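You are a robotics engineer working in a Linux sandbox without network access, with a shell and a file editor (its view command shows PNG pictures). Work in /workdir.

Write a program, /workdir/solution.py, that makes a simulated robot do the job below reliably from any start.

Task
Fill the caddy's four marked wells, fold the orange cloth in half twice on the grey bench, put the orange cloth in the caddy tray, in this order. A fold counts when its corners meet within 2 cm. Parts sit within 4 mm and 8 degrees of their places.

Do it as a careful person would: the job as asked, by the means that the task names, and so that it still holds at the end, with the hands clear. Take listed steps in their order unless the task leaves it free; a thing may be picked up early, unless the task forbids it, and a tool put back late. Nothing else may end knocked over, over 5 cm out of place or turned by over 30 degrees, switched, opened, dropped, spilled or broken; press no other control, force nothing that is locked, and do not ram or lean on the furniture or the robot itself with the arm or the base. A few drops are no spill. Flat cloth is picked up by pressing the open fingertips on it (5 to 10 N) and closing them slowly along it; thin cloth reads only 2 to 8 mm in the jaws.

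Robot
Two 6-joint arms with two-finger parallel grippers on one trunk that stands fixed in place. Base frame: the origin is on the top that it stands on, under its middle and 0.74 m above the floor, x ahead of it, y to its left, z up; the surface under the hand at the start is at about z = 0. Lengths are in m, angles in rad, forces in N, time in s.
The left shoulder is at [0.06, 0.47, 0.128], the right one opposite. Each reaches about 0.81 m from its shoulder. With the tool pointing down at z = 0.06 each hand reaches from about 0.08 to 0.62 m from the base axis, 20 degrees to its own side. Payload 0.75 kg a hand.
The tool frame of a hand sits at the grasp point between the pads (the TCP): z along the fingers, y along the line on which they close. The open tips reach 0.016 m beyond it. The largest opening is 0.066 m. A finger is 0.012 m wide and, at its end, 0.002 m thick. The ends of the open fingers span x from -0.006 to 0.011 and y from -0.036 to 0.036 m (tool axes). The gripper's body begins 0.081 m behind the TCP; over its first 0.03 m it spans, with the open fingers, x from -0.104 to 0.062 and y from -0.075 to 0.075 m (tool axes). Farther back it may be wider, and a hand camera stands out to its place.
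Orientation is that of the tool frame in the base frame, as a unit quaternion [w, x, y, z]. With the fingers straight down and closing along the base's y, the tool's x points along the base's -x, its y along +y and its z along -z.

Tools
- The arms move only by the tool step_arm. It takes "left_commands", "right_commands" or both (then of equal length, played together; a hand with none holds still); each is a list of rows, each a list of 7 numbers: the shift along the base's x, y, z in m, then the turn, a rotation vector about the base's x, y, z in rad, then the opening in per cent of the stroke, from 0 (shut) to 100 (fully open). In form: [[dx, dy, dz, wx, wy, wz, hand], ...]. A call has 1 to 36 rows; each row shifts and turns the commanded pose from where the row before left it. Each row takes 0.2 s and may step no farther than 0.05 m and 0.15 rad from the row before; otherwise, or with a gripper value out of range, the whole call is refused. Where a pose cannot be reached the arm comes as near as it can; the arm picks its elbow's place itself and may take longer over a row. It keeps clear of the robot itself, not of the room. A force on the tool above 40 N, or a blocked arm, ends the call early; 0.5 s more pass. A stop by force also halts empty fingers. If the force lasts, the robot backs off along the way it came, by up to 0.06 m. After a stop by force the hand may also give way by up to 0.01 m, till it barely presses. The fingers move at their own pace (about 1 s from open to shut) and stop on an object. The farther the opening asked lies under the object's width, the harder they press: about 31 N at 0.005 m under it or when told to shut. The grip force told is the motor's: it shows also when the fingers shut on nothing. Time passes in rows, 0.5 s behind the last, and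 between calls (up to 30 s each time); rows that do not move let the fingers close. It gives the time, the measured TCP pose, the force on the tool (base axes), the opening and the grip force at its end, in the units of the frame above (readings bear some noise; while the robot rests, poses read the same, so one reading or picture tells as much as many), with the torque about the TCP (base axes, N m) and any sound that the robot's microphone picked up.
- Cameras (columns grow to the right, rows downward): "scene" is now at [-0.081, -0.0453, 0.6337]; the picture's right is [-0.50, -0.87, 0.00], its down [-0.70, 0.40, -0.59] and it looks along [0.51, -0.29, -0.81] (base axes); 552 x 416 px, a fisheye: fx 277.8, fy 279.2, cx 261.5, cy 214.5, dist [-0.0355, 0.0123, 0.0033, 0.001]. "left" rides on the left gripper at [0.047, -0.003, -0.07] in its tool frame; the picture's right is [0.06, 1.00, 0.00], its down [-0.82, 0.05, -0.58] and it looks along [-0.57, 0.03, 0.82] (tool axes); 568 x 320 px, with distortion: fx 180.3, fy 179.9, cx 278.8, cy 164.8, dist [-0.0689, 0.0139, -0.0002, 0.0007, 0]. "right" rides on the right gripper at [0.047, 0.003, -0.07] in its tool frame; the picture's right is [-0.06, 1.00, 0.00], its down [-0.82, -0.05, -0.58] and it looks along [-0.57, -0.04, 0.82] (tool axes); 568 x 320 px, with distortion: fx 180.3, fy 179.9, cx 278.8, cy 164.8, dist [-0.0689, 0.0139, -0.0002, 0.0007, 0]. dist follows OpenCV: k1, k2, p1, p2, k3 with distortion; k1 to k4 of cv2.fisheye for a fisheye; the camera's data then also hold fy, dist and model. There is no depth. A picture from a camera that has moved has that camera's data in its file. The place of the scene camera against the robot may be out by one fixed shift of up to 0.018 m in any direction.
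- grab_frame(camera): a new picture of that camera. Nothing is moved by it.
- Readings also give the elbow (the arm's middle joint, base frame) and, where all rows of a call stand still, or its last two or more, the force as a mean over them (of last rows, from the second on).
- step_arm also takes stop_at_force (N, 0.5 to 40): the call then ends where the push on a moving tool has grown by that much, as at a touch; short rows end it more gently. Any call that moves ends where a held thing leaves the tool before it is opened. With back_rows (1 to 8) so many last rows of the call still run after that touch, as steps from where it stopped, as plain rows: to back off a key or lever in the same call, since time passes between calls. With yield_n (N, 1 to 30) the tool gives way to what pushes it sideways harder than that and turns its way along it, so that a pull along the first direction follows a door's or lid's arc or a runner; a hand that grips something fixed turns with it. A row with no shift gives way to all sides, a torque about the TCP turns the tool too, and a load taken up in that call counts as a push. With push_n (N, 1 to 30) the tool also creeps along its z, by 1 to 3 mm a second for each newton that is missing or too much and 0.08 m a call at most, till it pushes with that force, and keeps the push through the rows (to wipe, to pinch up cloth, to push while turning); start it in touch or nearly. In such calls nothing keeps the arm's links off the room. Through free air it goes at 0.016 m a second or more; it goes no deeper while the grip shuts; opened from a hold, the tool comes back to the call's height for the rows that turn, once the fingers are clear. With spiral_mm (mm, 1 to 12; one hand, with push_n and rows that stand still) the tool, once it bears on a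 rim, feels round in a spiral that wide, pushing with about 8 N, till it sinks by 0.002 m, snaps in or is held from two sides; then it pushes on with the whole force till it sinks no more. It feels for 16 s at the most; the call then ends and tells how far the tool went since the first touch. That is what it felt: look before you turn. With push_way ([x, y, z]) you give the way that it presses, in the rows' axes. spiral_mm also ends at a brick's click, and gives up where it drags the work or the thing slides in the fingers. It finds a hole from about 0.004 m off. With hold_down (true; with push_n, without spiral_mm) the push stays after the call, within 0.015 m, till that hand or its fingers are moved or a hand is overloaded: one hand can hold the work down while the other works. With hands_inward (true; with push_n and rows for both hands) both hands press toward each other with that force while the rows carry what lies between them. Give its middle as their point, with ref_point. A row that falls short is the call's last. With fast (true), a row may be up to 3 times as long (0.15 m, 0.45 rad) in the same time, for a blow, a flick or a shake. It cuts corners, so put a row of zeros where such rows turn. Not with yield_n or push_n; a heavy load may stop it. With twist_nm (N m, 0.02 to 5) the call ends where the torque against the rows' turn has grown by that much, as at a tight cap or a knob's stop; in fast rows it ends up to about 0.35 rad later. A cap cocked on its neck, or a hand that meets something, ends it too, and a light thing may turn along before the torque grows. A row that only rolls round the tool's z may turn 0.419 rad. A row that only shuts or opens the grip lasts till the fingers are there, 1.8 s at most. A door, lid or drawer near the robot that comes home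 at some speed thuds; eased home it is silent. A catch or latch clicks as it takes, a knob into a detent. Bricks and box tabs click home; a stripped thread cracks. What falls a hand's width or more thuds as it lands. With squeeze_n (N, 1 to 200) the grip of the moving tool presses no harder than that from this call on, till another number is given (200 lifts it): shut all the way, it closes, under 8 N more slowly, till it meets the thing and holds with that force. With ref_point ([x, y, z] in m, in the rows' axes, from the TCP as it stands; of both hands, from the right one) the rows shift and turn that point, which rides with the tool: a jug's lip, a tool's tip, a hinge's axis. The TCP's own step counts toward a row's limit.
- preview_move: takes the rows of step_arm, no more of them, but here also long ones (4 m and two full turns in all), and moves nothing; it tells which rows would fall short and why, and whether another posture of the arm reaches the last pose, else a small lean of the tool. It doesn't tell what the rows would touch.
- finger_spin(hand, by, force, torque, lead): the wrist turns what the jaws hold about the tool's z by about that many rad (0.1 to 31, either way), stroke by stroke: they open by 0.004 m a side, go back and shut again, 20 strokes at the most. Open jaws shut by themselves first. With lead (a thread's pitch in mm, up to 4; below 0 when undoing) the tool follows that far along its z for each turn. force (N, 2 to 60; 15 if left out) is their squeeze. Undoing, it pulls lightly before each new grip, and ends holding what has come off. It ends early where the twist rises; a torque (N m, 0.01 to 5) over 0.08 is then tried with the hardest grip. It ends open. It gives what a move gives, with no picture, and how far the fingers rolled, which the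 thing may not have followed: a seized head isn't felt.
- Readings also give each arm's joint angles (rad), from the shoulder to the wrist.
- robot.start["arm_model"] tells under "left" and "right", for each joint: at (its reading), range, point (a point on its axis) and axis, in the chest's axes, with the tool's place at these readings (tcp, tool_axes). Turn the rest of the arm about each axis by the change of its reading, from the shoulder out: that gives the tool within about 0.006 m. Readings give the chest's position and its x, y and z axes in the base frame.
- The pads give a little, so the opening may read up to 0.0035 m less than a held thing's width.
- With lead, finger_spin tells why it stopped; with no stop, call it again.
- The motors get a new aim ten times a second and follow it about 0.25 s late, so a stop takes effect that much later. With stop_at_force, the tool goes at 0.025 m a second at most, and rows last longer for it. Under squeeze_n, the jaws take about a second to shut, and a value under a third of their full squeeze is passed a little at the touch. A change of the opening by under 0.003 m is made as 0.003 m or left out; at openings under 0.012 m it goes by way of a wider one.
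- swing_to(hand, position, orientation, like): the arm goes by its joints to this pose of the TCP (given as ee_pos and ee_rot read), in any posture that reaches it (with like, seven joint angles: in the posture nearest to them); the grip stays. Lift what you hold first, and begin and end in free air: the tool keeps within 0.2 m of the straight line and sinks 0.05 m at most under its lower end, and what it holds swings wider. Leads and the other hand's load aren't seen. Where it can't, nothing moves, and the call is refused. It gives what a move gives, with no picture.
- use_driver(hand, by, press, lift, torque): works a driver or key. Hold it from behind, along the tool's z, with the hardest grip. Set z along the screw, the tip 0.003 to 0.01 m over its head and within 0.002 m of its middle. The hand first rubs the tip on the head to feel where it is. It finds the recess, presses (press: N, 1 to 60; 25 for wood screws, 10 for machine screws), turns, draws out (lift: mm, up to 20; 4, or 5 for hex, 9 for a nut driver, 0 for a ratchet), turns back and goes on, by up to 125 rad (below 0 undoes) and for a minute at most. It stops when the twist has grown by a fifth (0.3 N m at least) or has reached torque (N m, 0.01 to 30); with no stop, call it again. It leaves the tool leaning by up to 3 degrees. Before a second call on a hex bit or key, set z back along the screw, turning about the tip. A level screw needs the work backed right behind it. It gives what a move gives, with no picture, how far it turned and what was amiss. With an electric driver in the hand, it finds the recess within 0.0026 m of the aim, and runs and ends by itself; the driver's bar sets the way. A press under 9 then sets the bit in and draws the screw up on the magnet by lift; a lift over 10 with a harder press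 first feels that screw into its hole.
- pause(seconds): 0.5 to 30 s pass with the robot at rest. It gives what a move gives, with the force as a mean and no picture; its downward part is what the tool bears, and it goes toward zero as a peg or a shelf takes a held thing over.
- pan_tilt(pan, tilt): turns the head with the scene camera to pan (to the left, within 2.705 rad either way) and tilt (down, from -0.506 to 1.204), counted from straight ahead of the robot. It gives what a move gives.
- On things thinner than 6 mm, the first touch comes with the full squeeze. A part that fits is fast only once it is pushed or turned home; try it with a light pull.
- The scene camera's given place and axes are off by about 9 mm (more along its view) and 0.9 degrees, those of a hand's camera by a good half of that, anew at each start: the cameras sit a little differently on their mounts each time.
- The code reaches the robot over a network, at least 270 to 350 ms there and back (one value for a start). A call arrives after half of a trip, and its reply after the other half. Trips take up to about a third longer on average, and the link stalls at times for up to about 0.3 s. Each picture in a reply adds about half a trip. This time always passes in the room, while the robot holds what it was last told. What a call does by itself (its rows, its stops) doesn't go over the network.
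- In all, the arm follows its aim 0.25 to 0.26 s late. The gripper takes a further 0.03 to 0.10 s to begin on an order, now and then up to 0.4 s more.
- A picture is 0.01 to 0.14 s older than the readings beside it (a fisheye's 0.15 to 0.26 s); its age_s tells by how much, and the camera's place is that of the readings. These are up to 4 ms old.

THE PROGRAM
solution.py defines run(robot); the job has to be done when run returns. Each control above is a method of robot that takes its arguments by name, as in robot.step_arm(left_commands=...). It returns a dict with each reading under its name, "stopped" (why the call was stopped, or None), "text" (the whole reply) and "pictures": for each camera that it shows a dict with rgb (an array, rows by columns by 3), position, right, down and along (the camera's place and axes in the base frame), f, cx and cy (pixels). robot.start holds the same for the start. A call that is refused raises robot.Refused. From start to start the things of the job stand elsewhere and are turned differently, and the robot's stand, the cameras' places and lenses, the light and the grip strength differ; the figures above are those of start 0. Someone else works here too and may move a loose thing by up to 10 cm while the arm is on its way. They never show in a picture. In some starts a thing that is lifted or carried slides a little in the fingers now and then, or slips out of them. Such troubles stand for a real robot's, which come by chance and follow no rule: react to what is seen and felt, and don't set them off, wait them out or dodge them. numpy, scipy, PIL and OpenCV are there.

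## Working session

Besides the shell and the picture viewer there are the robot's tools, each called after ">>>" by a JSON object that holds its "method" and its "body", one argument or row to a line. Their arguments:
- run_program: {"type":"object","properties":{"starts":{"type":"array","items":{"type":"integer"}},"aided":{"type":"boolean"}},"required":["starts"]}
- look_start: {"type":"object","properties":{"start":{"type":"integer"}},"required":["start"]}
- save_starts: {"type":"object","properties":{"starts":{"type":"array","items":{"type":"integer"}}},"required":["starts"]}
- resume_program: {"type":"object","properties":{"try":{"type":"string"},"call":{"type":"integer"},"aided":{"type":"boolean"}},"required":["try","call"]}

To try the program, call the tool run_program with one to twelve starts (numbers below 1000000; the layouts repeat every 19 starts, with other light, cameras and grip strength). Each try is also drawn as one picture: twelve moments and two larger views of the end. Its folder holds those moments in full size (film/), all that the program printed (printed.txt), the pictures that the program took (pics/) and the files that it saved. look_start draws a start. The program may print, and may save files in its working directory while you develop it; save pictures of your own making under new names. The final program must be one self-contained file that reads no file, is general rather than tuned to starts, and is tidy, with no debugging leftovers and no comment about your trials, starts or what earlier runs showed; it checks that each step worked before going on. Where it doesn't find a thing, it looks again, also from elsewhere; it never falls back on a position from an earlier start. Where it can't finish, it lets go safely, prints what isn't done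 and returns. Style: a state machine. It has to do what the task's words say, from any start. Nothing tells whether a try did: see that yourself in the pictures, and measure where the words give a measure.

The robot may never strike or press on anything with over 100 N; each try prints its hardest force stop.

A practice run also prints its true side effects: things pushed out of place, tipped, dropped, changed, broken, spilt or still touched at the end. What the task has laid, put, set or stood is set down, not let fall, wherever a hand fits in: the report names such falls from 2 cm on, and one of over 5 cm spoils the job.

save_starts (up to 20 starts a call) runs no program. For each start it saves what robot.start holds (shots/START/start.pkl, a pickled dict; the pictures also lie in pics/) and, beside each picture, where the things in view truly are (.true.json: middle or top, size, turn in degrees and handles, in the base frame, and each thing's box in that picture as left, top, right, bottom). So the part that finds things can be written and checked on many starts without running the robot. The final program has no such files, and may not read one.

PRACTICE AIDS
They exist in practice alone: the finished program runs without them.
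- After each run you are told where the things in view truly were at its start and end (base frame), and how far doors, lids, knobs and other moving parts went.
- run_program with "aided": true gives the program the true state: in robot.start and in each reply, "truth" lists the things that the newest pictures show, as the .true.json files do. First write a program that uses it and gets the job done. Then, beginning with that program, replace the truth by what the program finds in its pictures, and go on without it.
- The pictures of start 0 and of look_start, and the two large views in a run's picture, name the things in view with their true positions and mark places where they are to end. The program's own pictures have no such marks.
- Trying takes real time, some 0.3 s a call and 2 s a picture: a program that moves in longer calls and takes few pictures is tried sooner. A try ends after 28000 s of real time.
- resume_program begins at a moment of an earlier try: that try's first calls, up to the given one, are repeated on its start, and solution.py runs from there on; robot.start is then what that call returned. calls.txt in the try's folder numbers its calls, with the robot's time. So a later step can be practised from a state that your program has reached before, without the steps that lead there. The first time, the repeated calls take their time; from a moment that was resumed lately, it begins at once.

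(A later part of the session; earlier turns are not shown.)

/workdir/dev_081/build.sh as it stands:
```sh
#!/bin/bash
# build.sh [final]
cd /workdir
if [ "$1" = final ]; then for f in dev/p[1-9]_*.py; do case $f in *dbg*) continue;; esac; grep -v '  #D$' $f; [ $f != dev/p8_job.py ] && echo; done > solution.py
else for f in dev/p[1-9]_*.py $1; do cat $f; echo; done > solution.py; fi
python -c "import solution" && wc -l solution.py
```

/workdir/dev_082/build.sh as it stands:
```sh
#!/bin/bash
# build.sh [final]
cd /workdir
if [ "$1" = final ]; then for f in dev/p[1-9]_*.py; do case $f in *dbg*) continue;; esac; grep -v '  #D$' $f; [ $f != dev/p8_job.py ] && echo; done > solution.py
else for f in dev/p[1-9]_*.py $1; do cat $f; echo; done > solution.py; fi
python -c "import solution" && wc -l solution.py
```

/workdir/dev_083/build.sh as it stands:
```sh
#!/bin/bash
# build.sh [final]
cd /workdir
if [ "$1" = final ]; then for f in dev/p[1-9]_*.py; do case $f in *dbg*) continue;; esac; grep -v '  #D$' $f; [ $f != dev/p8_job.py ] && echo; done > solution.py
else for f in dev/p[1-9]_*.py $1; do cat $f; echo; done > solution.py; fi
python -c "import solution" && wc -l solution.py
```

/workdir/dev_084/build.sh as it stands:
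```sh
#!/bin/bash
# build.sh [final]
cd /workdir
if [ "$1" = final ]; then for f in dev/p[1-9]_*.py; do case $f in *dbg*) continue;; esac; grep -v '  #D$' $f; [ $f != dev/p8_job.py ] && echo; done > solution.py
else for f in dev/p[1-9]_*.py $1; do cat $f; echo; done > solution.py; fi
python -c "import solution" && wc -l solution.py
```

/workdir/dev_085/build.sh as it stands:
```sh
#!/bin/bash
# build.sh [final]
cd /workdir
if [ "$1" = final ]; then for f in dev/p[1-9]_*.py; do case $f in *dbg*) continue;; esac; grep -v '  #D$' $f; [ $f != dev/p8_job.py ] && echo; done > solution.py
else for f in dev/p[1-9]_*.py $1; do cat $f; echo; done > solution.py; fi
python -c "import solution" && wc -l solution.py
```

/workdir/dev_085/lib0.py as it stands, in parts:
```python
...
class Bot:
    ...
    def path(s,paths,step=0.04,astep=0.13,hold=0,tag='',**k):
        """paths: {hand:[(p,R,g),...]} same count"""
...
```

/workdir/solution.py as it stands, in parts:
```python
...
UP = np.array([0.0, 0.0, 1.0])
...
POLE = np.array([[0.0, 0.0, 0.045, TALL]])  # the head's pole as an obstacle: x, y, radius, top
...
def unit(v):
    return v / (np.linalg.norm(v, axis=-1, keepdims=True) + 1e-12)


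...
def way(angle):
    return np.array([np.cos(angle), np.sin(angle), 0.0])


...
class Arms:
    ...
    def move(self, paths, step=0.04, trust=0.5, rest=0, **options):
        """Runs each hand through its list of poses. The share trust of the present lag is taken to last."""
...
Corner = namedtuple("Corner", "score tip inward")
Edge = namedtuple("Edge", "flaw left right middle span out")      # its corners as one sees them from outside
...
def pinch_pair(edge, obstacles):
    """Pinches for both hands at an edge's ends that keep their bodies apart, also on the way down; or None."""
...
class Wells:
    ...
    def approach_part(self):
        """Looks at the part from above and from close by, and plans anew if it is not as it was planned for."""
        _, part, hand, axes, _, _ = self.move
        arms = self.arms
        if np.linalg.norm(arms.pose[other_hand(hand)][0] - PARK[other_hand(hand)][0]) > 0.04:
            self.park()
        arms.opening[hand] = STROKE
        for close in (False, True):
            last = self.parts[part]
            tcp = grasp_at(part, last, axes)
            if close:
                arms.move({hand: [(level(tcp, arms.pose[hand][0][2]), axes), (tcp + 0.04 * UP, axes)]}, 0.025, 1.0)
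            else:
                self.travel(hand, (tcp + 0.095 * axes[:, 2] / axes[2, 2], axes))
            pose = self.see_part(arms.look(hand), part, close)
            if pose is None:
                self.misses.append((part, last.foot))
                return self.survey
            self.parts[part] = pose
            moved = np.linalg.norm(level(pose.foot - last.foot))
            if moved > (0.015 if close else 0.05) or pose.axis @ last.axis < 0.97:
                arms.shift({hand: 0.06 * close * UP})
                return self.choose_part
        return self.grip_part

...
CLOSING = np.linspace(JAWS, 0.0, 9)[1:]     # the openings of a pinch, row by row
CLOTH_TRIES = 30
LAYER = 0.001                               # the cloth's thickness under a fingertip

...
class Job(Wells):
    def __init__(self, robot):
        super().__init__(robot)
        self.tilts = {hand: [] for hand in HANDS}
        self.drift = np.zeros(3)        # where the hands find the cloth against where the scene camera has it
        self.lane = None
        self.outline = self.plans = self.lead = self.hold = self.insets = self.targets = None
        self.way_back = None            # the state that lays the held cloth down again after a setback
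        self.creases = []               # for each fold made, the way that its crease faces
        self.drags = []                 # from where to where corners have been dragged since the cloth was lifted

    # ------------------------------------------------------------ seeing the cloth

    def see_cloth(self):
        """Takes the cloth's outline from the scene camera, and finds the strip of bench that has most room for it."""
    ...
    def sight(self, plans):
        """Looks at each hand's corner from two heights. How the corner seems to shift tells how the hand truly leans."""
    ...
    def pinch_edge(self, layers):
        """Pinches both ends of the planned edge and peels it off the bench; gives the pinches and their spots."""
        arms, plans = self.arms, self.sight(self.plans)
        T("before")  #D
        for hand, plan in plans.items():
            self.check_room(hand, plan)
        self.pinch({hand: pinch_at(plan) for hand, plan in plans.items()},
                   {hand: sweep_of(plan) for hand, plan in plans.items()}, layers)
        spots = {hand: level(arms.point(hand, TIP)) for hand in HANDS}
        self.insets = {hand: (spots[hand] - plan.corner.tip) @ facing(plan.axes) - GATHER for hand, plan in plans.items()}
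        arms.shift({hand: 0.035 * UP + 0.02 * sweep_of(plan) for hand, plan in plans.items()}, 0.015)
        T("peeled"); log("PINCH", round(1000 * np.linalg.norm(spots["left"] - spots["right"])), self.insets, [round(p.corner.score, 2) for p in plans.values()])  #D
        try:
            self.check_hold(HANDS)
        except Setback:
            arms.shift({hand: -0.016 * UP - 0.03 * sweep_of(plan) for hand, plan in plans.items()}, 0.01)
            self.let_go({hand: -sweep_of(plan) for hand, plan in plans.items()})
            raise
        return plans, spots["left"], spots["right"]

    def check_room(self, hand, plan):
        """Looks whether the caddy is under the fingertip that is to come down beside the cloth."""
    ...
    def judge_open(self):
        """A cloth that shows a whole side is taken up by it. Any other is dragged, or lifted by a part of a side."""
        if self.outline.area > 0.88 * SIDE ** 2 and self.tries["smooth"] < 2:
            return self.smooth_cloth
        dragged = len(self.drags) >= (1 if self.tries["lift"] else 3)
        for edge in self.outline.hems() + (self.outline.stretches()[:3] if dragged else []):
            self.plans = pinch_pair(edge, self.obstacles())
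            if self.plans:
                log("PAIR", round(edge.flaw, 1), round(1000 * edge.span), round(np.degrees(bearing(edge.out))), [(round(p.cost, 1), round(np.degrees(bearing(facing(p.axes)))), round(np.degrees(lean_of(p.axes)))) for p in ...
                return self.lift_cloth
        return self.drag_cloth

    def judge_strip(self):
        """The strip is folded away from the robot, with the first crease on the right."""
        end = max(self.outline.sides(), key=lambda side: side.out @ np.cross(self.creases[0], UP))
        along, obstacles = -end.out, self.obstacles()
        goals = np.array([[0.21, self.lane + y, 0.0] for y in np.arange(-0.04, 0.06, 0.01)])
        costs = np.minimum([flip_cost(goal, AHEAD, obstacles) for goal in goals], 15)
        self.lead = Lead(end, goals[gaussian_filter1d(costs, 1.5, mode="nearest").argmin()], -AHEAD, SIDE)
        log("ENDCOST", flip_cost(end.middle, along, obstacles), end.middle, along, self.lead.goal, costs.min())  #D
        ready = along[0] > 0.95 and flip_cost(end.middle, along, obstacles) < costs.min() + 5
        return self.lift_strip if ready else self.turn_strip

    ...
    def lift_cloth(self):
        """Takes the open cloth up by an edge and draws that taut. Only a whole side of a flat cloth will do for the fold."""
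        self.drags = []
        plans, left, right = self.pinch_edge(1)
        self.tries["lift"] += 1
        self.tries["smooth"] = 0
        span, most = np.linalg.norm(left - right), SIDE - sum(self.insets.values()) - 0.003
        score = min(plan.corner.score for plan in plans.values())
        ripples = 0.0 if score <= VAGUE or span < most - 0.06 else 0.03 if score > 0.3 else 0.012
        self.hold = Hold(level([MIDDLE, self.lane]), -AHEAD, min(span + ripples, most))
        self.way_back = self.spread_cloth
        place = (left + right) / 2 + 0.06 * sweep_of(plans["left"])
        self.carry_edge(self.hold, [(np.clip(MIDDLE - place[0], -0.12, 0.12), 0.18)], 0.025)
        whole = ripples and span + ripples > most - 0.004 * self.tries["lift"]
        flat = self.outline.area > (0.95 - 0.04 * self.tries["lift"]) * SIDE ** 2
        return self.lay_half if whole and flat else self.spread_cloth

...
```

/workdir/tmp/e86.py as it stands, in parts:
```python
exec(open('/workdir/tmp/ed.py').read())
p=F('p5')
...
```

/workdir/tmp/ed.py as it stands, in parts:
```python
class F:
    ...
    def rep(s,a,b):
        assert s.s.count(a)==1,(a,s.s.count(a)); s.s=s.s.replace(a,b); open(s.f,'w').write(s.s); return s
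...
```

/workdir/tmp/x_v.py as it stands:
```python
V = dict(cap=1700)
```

```bash
cd /workdir; cat > tmp/e86b.py <<'E'
exec(open('/workdir/tmp/ed.py').read())
p=F('p9')
p.rep('''        self.drags = []
        plans, left, right = self.pinch_edge(1)
        self.tries["lift"] += 1
        self.tries["smooth"] = 0
''','''        plans, left, right = self.pinch_edge(1)
        self.tries["lift"] += 1
        self.tries["smooth"], self.drags = 0, []
''')
p.rep('''        arms, plans = self.arms, self.sight(self.plans)
''','''        self.tries["pinch"] += 1
        arms, plans = self.arms, self.sight(self.plans)
''')
p.rep('''            raise
        return plans, spots["left"], spots["right"]
''','''            raise
        self.tries["pinch"] = 0
        return plans, spots["left"], spots["right"]
''')
p.rep('''        arms = self.arms
        arms.move({hand: [(poses[0][0] + 0.009 * UP, poses[0][1])]''','''        arms, self.tries["pinch"] = self.arms, 0
        arms.move({hand: [(poses[0][0] + 0.009 * UP, poses[0][1])]''')
p.rep('''            return self.smooth_cloth
        dragged''','''            return self.smooth_cloth
        if self.tries["pinch"] >= PINCH_TRIES:
            return self.drag_cloth
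        dragged''')
p.rep("return self.lift_strip if ready else self.turn_strip","return self.lift_strip if ready and self.tries[\"pinch\"] < PINCH_TRIES else self.turn_strip")
p.rep("CLOTH_TRIES = 30\n","CLOTH_TRIES = 36\nPINCH_TRIES = 2                             # after so many failed pinches the cloth is moved\n")
E
python tmp/e86b.py; dev/build.sh tmp/x_v.py; cat > tmp/sm3.py <<'E'
import sys; sys.path.insert(0,'/workdir')
import solution as S
from solution import *
import time
ob=POLE
for span,a in ((0.275,0),(0.275,0.8),(0.23,0.4),(0.184,-0.25),(0.15,0.3),(0.146,-0.45)):
  for mid in ([0.22,0.13,0],[0.4,0.12,0]):
    al=way(a+np.pi/2); mid=np.array(mid,float); out=np.cross(UP,al)
    L=Corner(0.9,mid+span/2*al,unit(-al-out)); R=Corner(0.9,mid-span/2*al,unit(al-out))
    t=time.time(); pl=pinch_pair(Edge(0,L,R,mid,span,out),ob)
    print(span,a,mid[0],pl and [(round(p.cost,1),round(np.degrees(np.arcsin(p.axes[2,0])))) for p in pl.values()],round(time.time()-t,2))
E
python tmp/sm3.py; cp -r dev dev_086
```

```text
2265 solution.py
0.275 0 0.22 [(np.float64(0.1), -9), (np.float64(0.0), -9)] 0.05
0.275 0 0.4 [(np.float64(0.3), -9), (np.float64(0.1), -9)] 0.05
0.275 0.8 0.22 [(np.float64(0.1), -9), (np.float64(0.5), -9)] 0.05
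0.275 0.8 0.4 None 0.03
0.23 0.4 0.22 [(np.float64(0.1), -17), (np.float64(0.2), 0)] 0.05
0.23 0.4 0.4 [(np.float64(0.1), -9), (np.float64(1.9), -34)] 0.04
0.184 -0.25 0.22 [(np.float64(0.6), -26), (np.float64(0.4), -26)] 0.06
0.184 -0.25 0.4 [(np.float64(0.8), -26), (np.float64(0.4), -26)] 0.05
0.15 0.3 0.22 [(np.float64(1.8), -34), (np.float64(0.9), -34)] 0.1
0.15 0.3 0.4 [(np.float64(0.8), -34), (np.float64(1.9), -34)] 0.04
0.146 -0.45 0.22 [(np.float64(1.1), -34), (np.float64(0.8), -34)] 0.08
0.146 -0.45 0.4 [(np.float64(1.3), -34), (np.float64(0.8), -34)] 0.05
```

>>> {"method": "run_program", "body": {
  "starts": [69,74,57,66,77,79,80,82,84,86,89,94],
  "aided": true
}}

```text
start 69: the program ran to its end; ended at 797 s after 421 calls; force stops 0; side effects: none; picture: runs/086_start69/film.png
truly, at the start (base frame, m): teal caddy middle [0.333, -0.15, 0.014], turned -88.0 degrees; small spray bottle middle [0.425, 0.03, 0.05], turned 118.0 degrees; lens brush middle [0.367, 0.043, 0.048], turned 144.0 degrees; swab tube middle [0.267, 0.153, 0.04], turned 179.0 degrees; air duster can middle [0.295, 0.084, 0.05], turned 105.0 degrees; orange cloth middle [0.363, 0.211, 0.019], its own corners [[0.293, 0.271, 0.013], [0.349, 0.213, 0.001], [0.311, 0.169, 0.011], [0.437, 0.275, 0.003]], 24% lying open; grey bench top [0.341, 0.025, 0.0], turned -90.0 degrees; caddy tray top [0.305, -0.151, 0.004], turned -88.0 degrees; white panel meter middle [0.326, -0.31, 0.021], turned -90.0 degrees; grey panel meter middle [0.406, -0.31, 0.021], turned -90.0 degrees; black panel meter middle [0.246, -0.31, 0.021], turned -90.0 degrees; yellow patch lead middle [0.325, 0.484, 0.003]; purple patch lead middle [0.237, 0.484, 0.003]; red mushroom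 head middle [0.364, -0.388, 0.013], turned -90.0 degrees; black pointer knob middle [0.298, -0.388, 0.01], turned -90.0 degrees; blue pointer knob middle [0.237, -0.388, 0.01], turned -90.0 degrees
truly, at the end (base frame, m): teal caddy middle [0.333, -0.15, 0.014], turned -88.0 degrees; small spray bottle middle [0.429, -0.073, 0.054], turned 87.0 degrees; lens brush middle [0.431, -0.122, 0.052], turned 164.0 degrees; swab tube middle [0.433, -0.168, 0.044], turned 139.0 degrees; air duster can middle [0.433, -0.219, 0.054], turned 108.0 degrees; orange cloth middle [0.293, -0.171, 0.014], its own corners [[0.328, -0.11, 0.018], [0.357, -0.097, 0.018], [0.343, -0.091, 0.005], [0.28, -0.141, 0.026]], 24% lying open; grey bench top [0.341, 0.025, 0.0], turned -90.0 degrees; caddy tray top [0.306, -0.151, 0.004], turned -88.0 degrees; purple patch lead middle [0.237, 0.484, 0.003]; blue pointer knob middle [0.237, -0.388, 0.01], turned -90.0 degrees; black pointer knob middle [0.298, -0.388, 0.01], turned -90.0 degrees; yellow patch lead middle [0.325, 0.484, 0.003]; red mushroom head middle [0.364, -0.388, 0.013], turned -90.0 degrees; purple network plug middle [0.217, 0.62, 0.007], turned 0.0 degrees; black panel meter middle [0.246, -0.31, 0.021], turned -90.0 degrees; purple network plug middle [0.259, 0.62, 0.007], turned 0.0 degrees
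Done.

start 74: the program ran to its end; ended at 698 s after 377 calls; force stops 0; side effects: none; picture: runs/086_start74/film.png
truly, at the start (base frame, m): teal caddy middle [0.307, -0.144, 0.014], turned -79.0 degrees; small spray bottle middle [0.519, -0.038, 0.05], turned -24.0 degrees; lens brush middle [0.255, 0.113, 0.048], turned 115.0 degrees; swab tube middle [0.304, 0.053, 0.04], turned -46.0 degrees; air duster can middle [0.209, 0.048, 0.05], turned 170.0 degrees; orange cloth middle [0.393, 0.251, 0.02], its own corners [[0.309, 0.291, 0.01], [0.362, 0.243, 0.001], [0.367, 0.22, 0.011], [0.486, 0.321, 0.001]], 27% lying open; grey bench top [0.341, 0.025, 0.0], turned -90.0 degrees; caddy tray top [0.28, -0.149, 0.004], turned -79.0 degrees; white panel meter middle [0.326, -0.31, 0.021], turned -90.0 degrees; grey panel meter middle [0.406, -0.31, 0.021], turned -90.0 degrees; black panel meter middle [0.246, -0.31, 0.021], turned -90.0 degrees; red mushroom head middle [0.364, -0.388, 0.013], turned -90.0 degrees; black pointer knob middle [0.298, -0.388, 0.01], turned -90.0 degrees; blue pointer knob middle [0.237, -0.388, 0.01], turned -90.0 degrees; yellow stop collar middle [0.441, -0.393, 0.005], turned -90.0 degrees; yellow patch lead middle [0.326, 0.484, 0.003]
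truly, at the end (base frame, m): teal caddy middle [0.307, -0.144, 0.014], turned -79.0 degrees; small spray bottle middle [0.389, -0.051, 0.054], turned 22.0 degrees; lens brush middle [0.399, -0.1, 0.052], turned 153.0 degrees; swab tube middle [0.408, -0.144, 0.044], turned -80.0 degrees; air duster can middle [0.418, -0.195, 0.054], turned 172.0 degrees; orange cloth middle [0.281, -0.148, 0.011], its own corners [[0.332, -0.063, 0.014], [0.317, -0.098, 0.023], [0.328, -0.068, 0.005], [0.322, -0.065, 0.005]], 25% lying open; grey bench top [0.341, 0.025, 0.0], turned -90.0 degrees; caddy tray top [0.28, -0.149, 0.004], turned -79.0 degrees; purple patch lead middle [0.238, 0.484, 0.003]; blue pointer knob middle [0.237, -0.388, 0.01], turned -90.0 degrees; black pointer knob middle [0.298, -0.388, 0.01], turned -90.0 degrees; purple network plug middle [0.217, 0.619, 0.007], turned 0.0 degrees; yellow patch lead middle [0.326, 0.484, 0.003]; red mushroom head middle [0.364, -0.388, 0.013], turned -90.0 degrees; purple network plug middle [0.259, 0.619, 0.007], turned 0.0 degrees; black panel meter middle [0.246, -0.31, 0.021], turned -90.0 degrees
Done.

start 57: the program ran to its end; ended at 642 s after 359 calls; force stops 0; side effects: none; picture: runs/086_start57/film.png
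truly, at the start (base frame, m): teal caddy middle [0.366, -0.29, 0.014], turned 100.0 degrees; small spray bottle middle [0.309, -0.126, 0.05], turned 103.0 degrees; lens brush middle [0.147, -0.05, 0.048], turned -56.0 degrees; swab tube middle [0.412, -0.039, 0.04], turned 85.0 degrees; air duster can middle [0.234, -0.057, 0.05], turned -129.0 degrees; orange cloth middle [0.376, 0.066, 0.02], its own corners [[0.321, 0.141, 0.009], [0.358, 0.075, 0.003], [0.33, 0.041, 0.01], [0.476, 0.121, 0.001]], 26% lying open; grey bench top [0.341, -0.125, 0.0], turned -90.0 degrees; caddy tray top [0.394, -0.285, 0.004], turned 100.0 degrees; white panel meter middle [0.326, -0.46, 0.021], turned -90.0 degrees; grey panel meter middle [0.406, -0.46, 0.021], turned -90.0 degrees; black panel meter middle [0.246, -0.46, 0.021], turned -90.0 degrees; red mushroom head middle [0.364, -0.538, 0.013], turned -90.0 degrees; yellow patch lead middle [0.326, 0.334, 0.003]; black pointer knob middle [0.298, -0.538, 0.01], turned -90.0 degrees; blue pointer knob middle [0.237, -0.538, 0.01], turned -90.0 degrees; purple patch lead middle [0.238, 0.334, 0.003]
truly, at the end (base frame, m): teal caddy middle [0.367, -0.29, 0.014], turned 100.0 degrees; small spray bottle middle [0.283, -0.379, 0.054], turned 111.0 degrees; lens brush middle [0.274, -0.333, 0.052], turned -56.0 degrees; swab tube middle [0.267, -0.285, 0.044], turned 68.0 degrees; air duster can middle [0.257, -0.234, 0.054], turned -148.0 degrees; orange cloth middle [0.381, -0.301, 0.011], its own corners [[0.452, -0.245, 0.02], [0.426, -0.23, 0.021], [0.435, -0.235, 0.006], [0.421, -0.225, 0.005]], 26% lying open; grey bench top [0.341, -0.125, 0.0], turned -90.0 degrees; caddy tray top [0.394, -0.285, 0.004], turned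 100.0 degrees; black panel meter middle [0.246, -0.46, 0.021], turned -90.0 degrees; white panel meter middle [0.326, -0.46, 0.021], turned -90.0 degrees; purple network plug middle [0.217, 0.47, 0.007], turned 0.0 degrees; purple network plug middle [0.259, 0.47, 0.007], turned 0.0 degrees; green network plug middle [0.217, 0.551, 0.007], turned -180.0 degrees; blue pointer knob middle [0.237, -0.538, 0.01], turned -90.0 degrees; green network plug middle [0.259, 0.551, 0.007], turned -180.0 degrees; black pointer knob middle [0.298, -0.538, 0.01], turned -90.0 degrees
Done.

start 66: the program ran to its end; ended at 763 s after 408 calls; force stops 0; side effects: none; picture: runs/086_start66/film.png
truly, at the start (base frame, m): teal caddy middle [0.327, -0.187, 0.014], turned -86.0 degrees; small spray bottle middle [0.492, -0.134, 0.05], turned 58.0 degrees; lens brush middle [0.098, -0.083, 0.048], turned -86.0 degrees; swab tube middle [0.178, 0.065, 0.04], turned 120.0 degrees; air duster can middle [0.498, -0.023, 0.05], turned -6.0 degrees; orange cloth middle [0.371, 0.208, 0.02], its own corners [[0.322, 0.284, 0.006], [0.36, 0.205, 0.001], [0.314, 0.182, 0.006], [0.446, 0.281, 0.001]], 24% lying open; grey bench top [0.341, -0.025, 0.0], turned -90.0 degrees; caddy tray top [0.299, -0.188, 0.004], turned -86.0 degrees; white panel meter middle [0.326, -0.36, 0.021], turned -90.0 degrees; black panel meter middle [0.246, -0.36, 0.021], turned -90.0 degrees; grey panel meter middle [0.406, -0.36, 0.021], turned -90.0 degrees; black pointer knob middle [0.298, -0.438, 0.01], turned -90.0 degrees; red mushroom head middle [0.364, -0.438, 0.013], turned -90.0 degrees; blue pointer knob middle [0.237, -0.438, 0.01], turned -90.0 degrees; yellow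 stop collar middle [0.441, -0.443, 0.005], turned -90.0 degrees; yellow patch lead middle [0.326, 0.434, 0.003]
truly, at the end (base frame, m): teal caddy middle [0.327, -0.187, 0.014], turned -86.0 degrees; small spray bottle middle [0.421, -0.105, 0.054], turned 43.0 degrees; lens brush middle [0.423, -0.154, 0.052], turned -107.0 degrees; swab tube middle [0.426, -0.201, 0.044], turned 104.0 degrees; air duster can middle [0.429, -0.252, 0.054], turned -34.0 degrees; orange cloth middle [0.311, 0.107, 0.006], its own corners [[0.362, 0.188, 0.007], [0.346, 0.176, 0.003], [0.352, 0.182, 0.001], [0.345, 0.188, 0.011]], 27% lying open; grey bench top [0.341, -0.025, 0.0], turned -90.0 degrees; caddy tray top [0.299, -0.188, 0.004], turned -86.0 degrees; yellow patch lead middle [0.326, 0.434, 0.003]; purple patch lead middle [0.238, 0.434, 0.003]; yellow network plug middle [0.305, 0.569, 0.007], turned 0.0 degrees; yellow network plug middle [0.347, 0.569, 0.007], turned 0.0 degrees; purple network plug middle [0.259, 0.569, 0.007], turned 0.0 degrees; purple network plug middle [0.217, 0.569, 0.007], turned 0.0 degrees; white panel meter middle [0.326, -0.36, 0.021], turned -90.0 degrees; grey panel meter middle [0.406, -0.36, 0.021], turned -90.0 degrees
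Not done: the cloth is not in the tray

start 77: the program ran to its end; ended at 671 s after 365 calls; force stops 0; side effects: none; picture: runs/086_start77/film.png
truly, at the start (base frame, m): teal caddy middle [0.331, -0.209, 0.014], turned -90.0 degrees; small spray bottle middle [0.506, -0.073, 0.05], turned 97.0 degrees; lens brush middle [0.165, 0.079, 0.048], turned -91.0 degrees; swab tube middle [0.363, 0.021, 0.04], turned -113.0 degrees; air duster can middle [0.18, -0.006, 0.05], turned 16.0 degrees; orange cloth middle [0.342, 0.166, 0.018], its own corners [[0.298, 0.245, 0.008], [0.333, 0.17, 0.001], [0.292, 0.124, 0.022], [0.394, 0.255, 0.001]], 27% lying open; grey bench top [0.341, -0.025, 0.0], turned -90.0 degrees; caddy tray top [0.303, -0.209, 0.004], turned -90.0 degrees; grey panel meter middle [0.406, -0.36, 0.021], turned -90.0 degrees; white panel meter middle [0.326, -0.36, 0.021], turned -90.0 degrees; black panel meter middle [0.246, -0.36, 0.021], turned -90.0 degrees; red mushroom head middle [0.364, -0.438, 0.013], turned -90.0 degrees; yellow stop collar middle [0.441, -0.443, 0.005], turned -90.0 degrees; black pointer knob middle [0.298, -0.438, 0.01], turned -90.0 degrees; blue pointer knob middle [0.237, -0.438, 0.01], turned -90.0 degrees; yellow patch lead middle [0.325, 0.434, 0.003]
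truly, at the end (base frame, m): teal caddy middle [0.331, -0.209, 0.014], turned -90.0 degrees; small spray bottle middle [0.429, -0.135, 0.054], turned 86.0 degrees; lens brush middle [0.429, -0.184, 0.052], turned -41.0 degrees; swab tube middle [0.429, -0.23, 0.044], turned -161.0 degrees; air duster can middle [0.428, -0.282, 0.054], turned 0.0 degrees; orange cloth middle [0.301, -0.207, 0.012], its own corners [[0.37, -0.164, 0.007], [0.369, -0.144, 0.018], [0.36, -0.159, 0.014], [0.358, -0.151, 0.005]], 25% lying open; grey bench top [0.341, -0.025, 0.0], turned -90.0 degrees; caddy tray top [0.303, -0.209, 0.004], turned -90.0 degrees; blue pointer knob middle [0.237, -0.438, 0.01], turned -90.0 degrees; black pointer knob middle [0.298, -0.438, 0.01], turned -90.0 degrees; black panel meter middle [0.246, -0.36, 0.021], turned -90.0 degrees; purple network plug middle [0.217, 0.57, 0.007], turned 0.0 degrees; purple patch lead middle [0.237, 0.434, 0.003]; red mushroom head middle [0.364, -0.438, 0.013], turned -90.0 degrees; purple network plug middle [0.259, 0.57, 0.007], turned 0.0 degrees; white panel meter middle [0.326, -0.36, 0.021], turned -90.0 degrees
Done.

start 79: the program ran to its end; ended at 596 s after 335 calls; force stops 0; side effects: none; picture: runs/086_start79/film.png
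truly, at the start (base frame, m): teal caddy middle [0.516, -0.179, 0.014], turned 108.0 degrees; small spray bottle middle [0.201, -0.143, 0.05], turned -166.0 degrees; lens brush middle [0.18, -0.049, 0.048], turned 2.0 degrees; swab tube middle [0.533, -0.012, 0.04], turned 11.0 degrees; air duster can middle [0.358, 0.005, 0.05], turned -92.0 degrees; orange cloth middle [0.323, 0.14, 0.02], its own corners [[0.249, 0.206, 0.016], [0.293, 0.138, 0.003], [0.28, 0.088, 0.001], [0.392, 0.219, 0.001]], 27% lying open; grey bench top [0.341, -0.025, 0.0], turned -90.0 degrees; caddy tray top [0.542, -0.171, 0.004], turned 108.0 degrees; white panel meter middle [0.326, -0.36, 0.021], turned -90.0 degrees; black panel meter middle [0.246, -0.36, 0.021], turned -90.0 degrees; grey panel meter middle [0.406, -0.36, 0.021], turned -90.0 degrees; red mushroom head middle [0.364, -0.438, 0.013], turned -90.0 degrees; black pointer knob middle [0.298, -0.438, 0.01], turned -90.0 degrees; blue pointer knob middle [0.237, -0.438, 0.01], turned -90.0 degrees; yellow patch lead middle [0.325, 0.434, 0.003]; yellow stop collar middle [0.441, -0.443, 0.005], turned -90.0 degrees
truly, at the end (base frame, m): teal caddy middle [0.516, -0.179, 0.014], turned 108.0 degrees; small spray bottle middle [0.443, -0.279, 0.054], turned -138.0 degrees; lens brush middle [0.43, -0.232, 0.052], turned 18.0 degrees; swab tube middle [0.417, -0.189, 0.044], turned -26.0 degrees; air duster can middle [0.399, -0.138, 0.054], turned -138.0 degrees; orange cloth middle [0.54, -0.185, 0.011], its own corners [[0.579, -0.091, 0.006], [0.573, -0.122, 0.025], [0.566, -0.118, 0.011], [0.59, -0.101, 0.005]], 27% lying open; grey bench top [0.341, -0.025, 0.0], turned -90.0 degrees; caddy tray top [0.542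, -0.171, 0.004], turned 108.0 degrees; blue pointer knob middle [0.237, -0.438, 0.01], turned -90.0 degrees; purple network plug middle [0.217, 0.57, 0.007], turned 0.0 degrees; black pointer knob middle [0.298, -0.438, 0.01], turned -90.0 degrees; purple network plug middle [0.259, 0.57, 0.007], turned 0.0 degrees; purple patch lead middle [0.237, 0.434, 0.003]; black panel meter middle [0.246, -0.36, 0.021], turned -90.0 degrees; yellow network plug middle [0.305, 0.57, 0.007], turned 0.0 degrees; red mushroom head middle [0.364, -0.438, 0.013], turned -90.0 degrees
Done.

start 80: the program ran to its end; ended at 198 s after 105 calls; force stops 0; side effects: none; picture: runs/086_start80/film.png
truly, at the start (base frame, m): teal caddy middle [0.451, -0.165, 0.014], turned -95.0 degrees; small spray bottle middle [0.354, 0.017, 0.05], turned -80.0 degrees; lens brush middle [0.122, 0.057, 0.048], turned -86.0 degrees; swab tube middle [0.27, -0.082, 0.04], turned 108.0 degrees; air duster can middle [0.193, -0.052, 0.05], turned -31.0 degrees; orange cloth middle [0.365, 0.173, 0.019], its own corners [[0.302, 0.259, 0.037], [0.347, 0.176, 0.001], [0.317, 0.125, 0.022], [0.415, 0.273, 0.001]], 30% lying open; grey bench top [0.341, -0.025, 0.0], turned -90.0 degrees; caddy tray top [0.423, -0.162, 0.004], turned -95.0 degrees; white panel meter middle [0.326, -0.36, 0.021], turned -90.0 degrees; grey panel meter middle [0.406, -0.36, 0.021], turned -90.0 degrees; black panel meter middle [0.246, -0.36, 0.021], turned -90.0 degrees; red mushroom head middle [0.364, -0.438, 0.013], turned -90.0 degrees; black pointer knob middle [0.298, -0.438, 0.01], turned -90.0 degrees; yellow stop collar middle [0.441, -0.443, 0.005], turned -90.0 degrees; blue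 pointer knob middle [0.237, -0.438, 0.01], turned -90.0 degrees; yellow patch lead middle [0.325, 0.434, 0.003]
truly, at the end (base frame, m): teal caddy middle [0.451, -0.165, 0.014], turned -95.0 degrees; small spray bottle middle [0.556, -0.098, 0.054], turned -113.0 degrees; lens brush middle [0.551, -0.148, 0.052], turned -151.0 degrees; swab tube middle [0.547, -0.194, 0.044], turned 96.0 degrees; air duster can middle [0.411, -0.234, 0.034], turned -13.0 degrees; orange cloth middle [0.365, 0.173, 0.019], its own corners [[0.302, 0.259, 0.037], [0.347, 0.176, 0.001], [0.317, 0.125, 0.022], [0.415, 0.273, 0.001]], 30% lying open; grey bench top [0.341, -0.025, 0.0], turned -90.0 degrees; caddy tray top [0.423, -0.162, 0.004], turned -95.0 degrees; blue pointer knob middle [0.237, -0.438, 0.01], turned -90.0 degrees; black pointer knob middle [0.298, -0.438, 0.01], turned -90.0 degrees; purple network plug middle [0.217, 0.57, 0.007], turned 0.0 degrees; purple network plug middle [0.259, 0.57, 0.007], turned 0.0 degrees; purple patch lead middle [0.237, 0.434, 0.003]; black panel meter middle [0.246, -0.36, 0.021], turned -90.0 degrees; red mushroom head middle [0.364, -0.438, 0.013], turned -90.0 degrees; white panel meter middle [0.326, -0.36, 0.021], turned -90.0 degrees
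Not done: the air duster is not in its well; the cloth is not folded twice; the cloth is not in the tray

start 82: the program ran to its end; ended at 628 s after 343 calls; force stops 0; side effects: none; picture: runs/086_start82/film.png
truly, at the start (base frame, m): teal caddy middle [0.351, -0.202, 0.014], turned -87.0 degrees; small spray bottle middle [0.246, 0.113, 0.05], turned -42.0 degrees; lens brush middle [0.192, -0.036, 0.048], turned 141.0 degrees; swab tube middle [0.257, 0.042, 0.04], turned 126.0 degrees; air duster can middle [0.351, -0.013, 0.05], turned -143.0 degrees; orange cloth middle [0.371, 0.163, 0.02], its own corners [[0.313, 0.24, 0.009], [0.35, 0.162, 0.001], [0.325, 0.119, 0.01], [0.447, 0.228, 0.001]], 27% lying open; grey bench top [0.341, -0.025, 0.0], turned -90.0 degrees; caddy tray top [0.323, -0.203, 0.004], turned -87.0 degrees; white panel meter middle [0.326, -0.36, 0.021], turned -90.0 degrees; yellow patch lead middle [0.325, 0.434, 0.003]; black panel meter middle [0.246, -0.36, 0.021], turned -90.0 degrees; grey panel meter middle [0.406, -0.36, 0.021], turned -90.0 degrees; purple patch lead middle [0.237, 0.434, 0.003]; red mushroom head middle [0.364, -0.438, 0.013], turned -90.0 degrees; black pointer knob middle [0.298, -0.438, 0.01], turned -90.0 degrees; blue pointer knob middle [0.237, -0.438, 0.01], turned -90.0 degrees
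truly, at the end (base frame, m): teal caddy middle [0.351, -0.202, 0.014], turned -87.0 degrees; small spray bottle middle [0.445, -0.122, 0.054], turned -26.0 degrees; lens brush middle [0.448, -0.172, 0.052], turned 135.0 degrees; swab tube middle [0.451, -0.217, 0.044], turned 116.0 degrees; air duster can middle [0.453, -0.271, 0.054], turned -139.0 degrees; orange cloth middle [0.311, -0.227, 0.011], its own corners [[0.361, -0.161, 0.007], [0.383, -0.18, 0.006], [0.372, -0.156, 0.012], [0.362, -0.153, 0.006]], 26% lying open; grey bench top [0.341, -0.025, 0.0], turned -90.0 degrees; caddy tray top [0.323, -0.203, 0.004], turned -87.0 degrees; blue pointer knob middle [0.237, -0.438, 0.01], turned -90.0 degrees; black pointer knob middle [0.298, -0.438, 0.01], turned -90.0 degrees; black panel meter middle [0.246, -0.36, 0.021], turned -90.0 degrees; purple network plug middle [0.217, 0.57, 0.007], turned 0.0 degrees; purple patch lead middle [0.237, 0.434, 0.003]; purple network plug middle [0.259, 0.57, 0.007], turned 0.0 degrees; white panel meter middle [0.326, -0.36, 0.021], turned -90.0 degrees; red mushroom head middle [0.364, -0.438, 0.013], turned -90.0 degrees
Done.

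start 84: the program ran to its end; ended at 758 s after 404 calls; force stops 0; side effects: none; picture: runs/086_start84/film.png
truly, at the start (base frame, m): teal caddy middle [0.395, -0.206, 0.014], turned -97.0 degrees; small spray bottle middle [0.299, -0.041, 0.05], turned 88.0 degrees; lens brush middle [0.39, 0.0, 0.048], turned -51.0 degrees; swab tube middle [0.166, 0.062, 0.04], turned -85.0 degrees; air duster can middle [0.127, -0.084, 0.05], turned -85.0 degrees; orange cloth middle [0.338, 0.104, 0.019], its own corners [[0.278, 0.169, 0.011], [0.325, 0.106, 0.003], [0.297, 0.051, 0.008], [0.402, 0.195, 0.001]], 28% lying open; grey bench top [0.341, -0.025, 0.0], turned -90.0 degrees; caddy tray top [0.368, -0.203, 0.004], turned -97.0 degrees; white panel meter middle [0.326, -0.36, 0.021], turned -90.0 degrees; black panel meter middle [0.246, -0.36, 0.021], turned -90.0 degrees; grey panel meter middle [0.406, -0.36, 0.021], turned -90.0 degrees; black pointer knob middle [0.298, -0.438, 0.01], turned -90.0 degrees; red mushroom head middle [0.364, -0.438, 0.013], turned -90.0 degrees; blue pointer knob middle [0.237, -0.438, 0.01], turned -90.0 degrees; yellow patch lead middle [0.325, 0.434, 0.003]; purple patch lead middle [0.237, 0.434, 0.003]
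truly, at the end (base frame, m): teal caddy middle [0.395, -0.206, 0.014], turned -97.0 degrees; small spray bottle middle [0.502, -0.145, 0.054], turned 40.0 degrees; lens brush middle [0.496, -0.193, 0.052], turned -104.0 degrees; swab tube middle [0.49, -0.239, 0.044], turned -114.0 degrees; air duster can middle [0.484, -0.291, 0.054], turned -108.0 degrees; orange cloth middle [0.364, -0.232, 0.015], its own corners [[0.444, -0.171, 0.014], [0.416, -0.155, 0.006], [0.426, -0.191, 0.005], [0.421, -0.174, 0.017]], 26% lying open; grey bench top [0.341, -0.025, 0.0], turned -90.0 degrees; caddy tray top [0.368, -0.203, 0.004], turned -97.0 degrees; blue pointer knob middle [0.237, -0.438, 0.01], turned -90.0 degrees; black pointer knob middle [0.298, -0.438, 0.01], turned -90.0 degrees; black panel meter middle [0.246, -0.36, 0.021], turned -90.0 degrees; purple network plug middle [0.217, 0.57, 0.007], turned 0.0 degrees; purple network plug middle [0.259, 0.57, 0.007], turned 0.0 degrees; purple patch lead middle [0.237, 0.434, 0.003]; red mushroom head middle [0.364, -0.438, 0.013], turned -90.0 degrees; white panel meter middle [0.326, -0.36, 0.021], turned -90.0 degrees
Done.

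start 86: the program ran to its end; ended at 847 s after 447 calls; force stops 1, the hardest at 40 N; side effects: none; picture: runs/086_start86/film.png
truly, at the start (base frame, m): teal caddy middle [0.433, -0.151, 0.014], turned 77.0 degrees; small spray bottle middle [0.457, 0.091, 0.05], turned 85.0 degrees; lens brush middle [0.229, -0.024, 0.048], turned 118.0 degrees; swab tube middle [0.326, 0.013, 0.04], turned 76.0 degrees; air duster can middle [0.192, 0.044, 0.05], turned -169.0 degrees; orange cloth middle [0.395, 0.181, 0.017], its own corners [[0.3, 0.232, 0.005], [0.365, 0.179, 0.001], [0.414, 0.127, 0.039], [0.449, 0.285, 0.001]], 33% lying open; grey bench top [0.341, -0.025, 0.0], turned -90.0 degrees; caddy tray top [0.459, -0.157, 0.004], turned 77.0 degrees; black panel meter middle [0.246, -0.36, 0.021], turned -90.0 degrees; white panel meter middle [0.326, -0.36, 0.021], turned -90.0 degrees; grey panel meter middle [0.406, -0.36, 0.021], turned -90.0 degrees; blue pointer knob middle [0.237, -0.438, 0.01], turned -90.0 degrees; black pointer knob middle [0.298, -0.438, 0.01], turned -90.0 degrees; yellow patch lead middle [0.325, 0.434, 0.003]; red mushroom head middle [0.364, -0.438, 0.013], turned -90.0 degrees; purple patch lead middle [0.237, 0.434, 0.003]
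truly, at the end (base frame, m): teal caddy middle [0.433, -0.151, 0.014], turned 77.0 degrees; small spray bottle middle [0.319, -0.2, 0.054], turned 73.0 degrees; swab tube middle [0.342, -0.107, 0.044], turned 124.0 degrees; air duster can middle [0.353, -0.056, 0.054], turned -179.0 degrees; orange cloth middle [0.309, 0.177, 0.004], its own corners [[0.229, 0.009, 0.009], [0.424, 0.133, 0.001], [0.385, 0.326, 0.001], [0.196, 0.236, 0.016]], 84% lying open; grey bench top [0.341, -0.025, 0.0], turned -90.0 degrees; caddy tray top [0.459, -0.157, 0.004], turned 77.0 degrees; purple patch lead middle [0.237, 0.434, 0.003]; yellow patch lead middle [0.325, 0.434, 0.003]; purple network plug middle [0.217, 0.57, 0.007], turned 0.0 degrees; purple network plug middle [0.259, 0.57, 0.007], turned 0.0 degrees; yellow network plug middle [0.305, 0.57, 0.007], turned 0.0 degrees; yellow network plug middle [0.347, 0.57, 0.007], turned 0.0 degrees; green network plug middle [0.217, 0.651, 0.007], turned -180.0 degrees; green network plug middle [0.259, 0.651, 0.007], turned -180.0 degrees; black panel meter middle [0.246, -0.36, 0.021], turned -90.0 degrees
Not done: the cloth is not folded twice; the cloth is not in the tray

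start 89: the program ran to its end; ended at 700 s after 374 calls; force stops 0; side effects: none; picture: runs/086_start89/film.png
truly, at the start (base frame, m): teal caddy middle [0.327, -0.2, 0.014], turned -80.0 degrees; small spray bottle middle [0.532, -0.025, 0.05], turned 106.0 degrees; lens brush middle [0.347, -0.007, 0.048], turned 149.0 degrees; swab tube middle [0.129, 0.016, 0.04], turned 85.0 degrees; air duster can middle [0.246, 0.084, 0.05], turned -63.0 degrees; orange cloth middle [0.363, 0.211, 0.019], its own corners [[0.277, 0.269, 0.035], [0.343, 0.215, 0.001], [0.331, 0.155, 0.029], [0.383, 0.319, 0.001]], 29% lying open; grey bench top [0.341, -0.025, 0.0], turned -90.0 degrees; caddy tray top [0.3, -0.204, 0.004], turned -80.0 degrees; white panel meter middle [0.326, -0.36, 0.021], turned -90.0 degrees; grey panel meter middle [0.406, -0.36, 0.021], turned -90.0 degrees; black panel meter middle [0.246, -0.36, 0.021], turned -90.0 degrees; yellow patch lead middle [0.325, 0.434, 0.003]; purple patch lead middle [0.237, 0.434, 0.003]; red mushroom head middle [0.364, -0.438, 0.013], turned -90.0 degrees; black pointer knob middle [0.298, -0.438, 0.01], turned -90.0 degrees; blue pointer knob middle [0.237, -0.438, 0.01], turned -90.0 degrees
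truly, at the end (base frame, m): teal caddy middle [0.327, -0.2, 0.014], turned -80.0 degrees; small spray bottle middle [0.409, -0.109, 0.054], turned 109.0 degrees; lens brush middle [0.42, -0.157, 0.052], turned 177.0 degrees; swab tube middle [0.427, -0.204, 0.044], turned 14.0 degrees; air duster can middle [0.437, -0.253, 0.054], turned -60.0 degrees; orange cloth middle [0.299, -0.212, 0.013], its own corners [[0.359, -0.182, 0.007], [0.355, -0.135, 0.01], [0.349, -0.149, 0.009], [0.349, -0.141, 0.005]], 24% lying open; grey bench top [0.341, -0.025, 0.0], turned -90.0 degrees; caddy tray top [0.3, -0.204, 0.004], turned -80.0 degrees; blue pointer knob middle [0.237, -0.438, 0.01], turned -90.0 degrees; black pointer knob middle [0.298, -0.438, 0.01], turned -90.0 degrees; black panel meter middle [0.246, -0.36, 0.021], turned -90.0 degrees; purple network plug middle [0.217, 0.57, 0.007], turned 0.0 degrees; purple patch lead middle [0.237, 0.434, 0.003]; purple network plug middle [0.259, 0.57, 0.007], turned 0.0 degrees; red mushroom head middle [0.364, -0.438, 0.013], turned -90.0 degrees; white panel meter middle [0.326, -0.36, 0.021], turned -90.0 degrees
Done.

start 94: the program ran to its end; ended at 708 s after 371 calls; force stops 0; side effects: none; picture: runs/086_start94/film.png
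truly, at the start (base frame, m): teal caddy middle [0.418, -0.303, 0.014], turned -83.0 degrees; small spray bottle middle [0.182, -0.139, 0.05], turned -121.0 degrees; lens brush middle [0.274, -0.12, 0.048], turned -148.0 degrees; swab tube middle [0.417, -0.109, 0.04], turned 39.0 degrees; air duster can middle [0.213, -0.027, 0.05], turned -125.0 degrees; orange cloth middle [0.394, 0.078, 0.018], its own corners [[0.297, 0.093, 0.021], [0.359, 0.062, 0.003], [0.386, 0.014, 0.01], [0.4, 0.172, 0.001]], 29% lying open; grey bench top [0.341, -0.125, 0.0], turned -90.0 degrees; caddy tray top [0.39, -0.306, 0.004], turned -83.0 degrees; white panel meter middle [0.326, -0.46, 0.021], turned -90.0 degrees; black panel meter middle [0.246, -0.46, 0.021], turned -90.0 degrees; grey panel meter middle [0.406, -0.46, 0.021], turned -90.0 degrees; red mushroom head middle [0.364, -0.538, 0.013], turned -90.0 degrees; black pointer knob middle [0.298, -0.538, 0.01], turned -90.0 degrees; blue pointer knob middle [0.237, -0.538, 0.01], turned -90.0 degrees; yellow stop collar middle [0.441, -0.543, 0.005], turned -90.0 degrees; yellow patch lead middle [0.326, 0.334, 0.003]
truly, at the end (base frame, m): teal caddy middle [0.418, -0.303, 0.014], turned -83.0 degrees; small spray bottle middle [0.507, -0.217, 0.054], turned -160.0 degrees; lens brush middle [0.513, -0.266, 0.052], turned -126.0 degrees; swab tube middle [0.518, -0.311, 0.044], turned 56.0 degrees; air duster can middle [0.524, -0.363, 0.054], turned -122.0 degrees; orange cloth middle [0.394, -0.311, 0.01], its own corners [[0.455, -0.248, 0.015], [0.457, -0.249, 0.005], [0.463, -0.244, 0.01], [0.463, -0.255, 0.018]], 25% lying open; grey bench top [0.341, -0.125, 0.0], turned -90.0 degrees; caddy tray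 top [0.39, -0.306, 0.004], turned -83.0 degrees; black panel meter middle [0.246, -0.46, 0.021], turned -90.0 degrees; white panel meter middle [0.326, -0.46, 0.021], turned -90.0 degrees; purple network plug middle [0.217, 0.47, 0.007], turned 0.0 degrees; purple network plug middle [0.259, 0.47, 0.007], turned 0.0 degrees; green network plug middle [0.217, 0.551, 0.007], turned -180.0 degrees; blue pointer knob middle [0.237, -0.538, 0.01], turned -90.0 degrees; green network plug middle [0.259, 0.551, 0.007], turned -180.0 degrees; black pointer knob middle [0.298, -0.538, 0.01], turned -90.0 degrees
Done.
```

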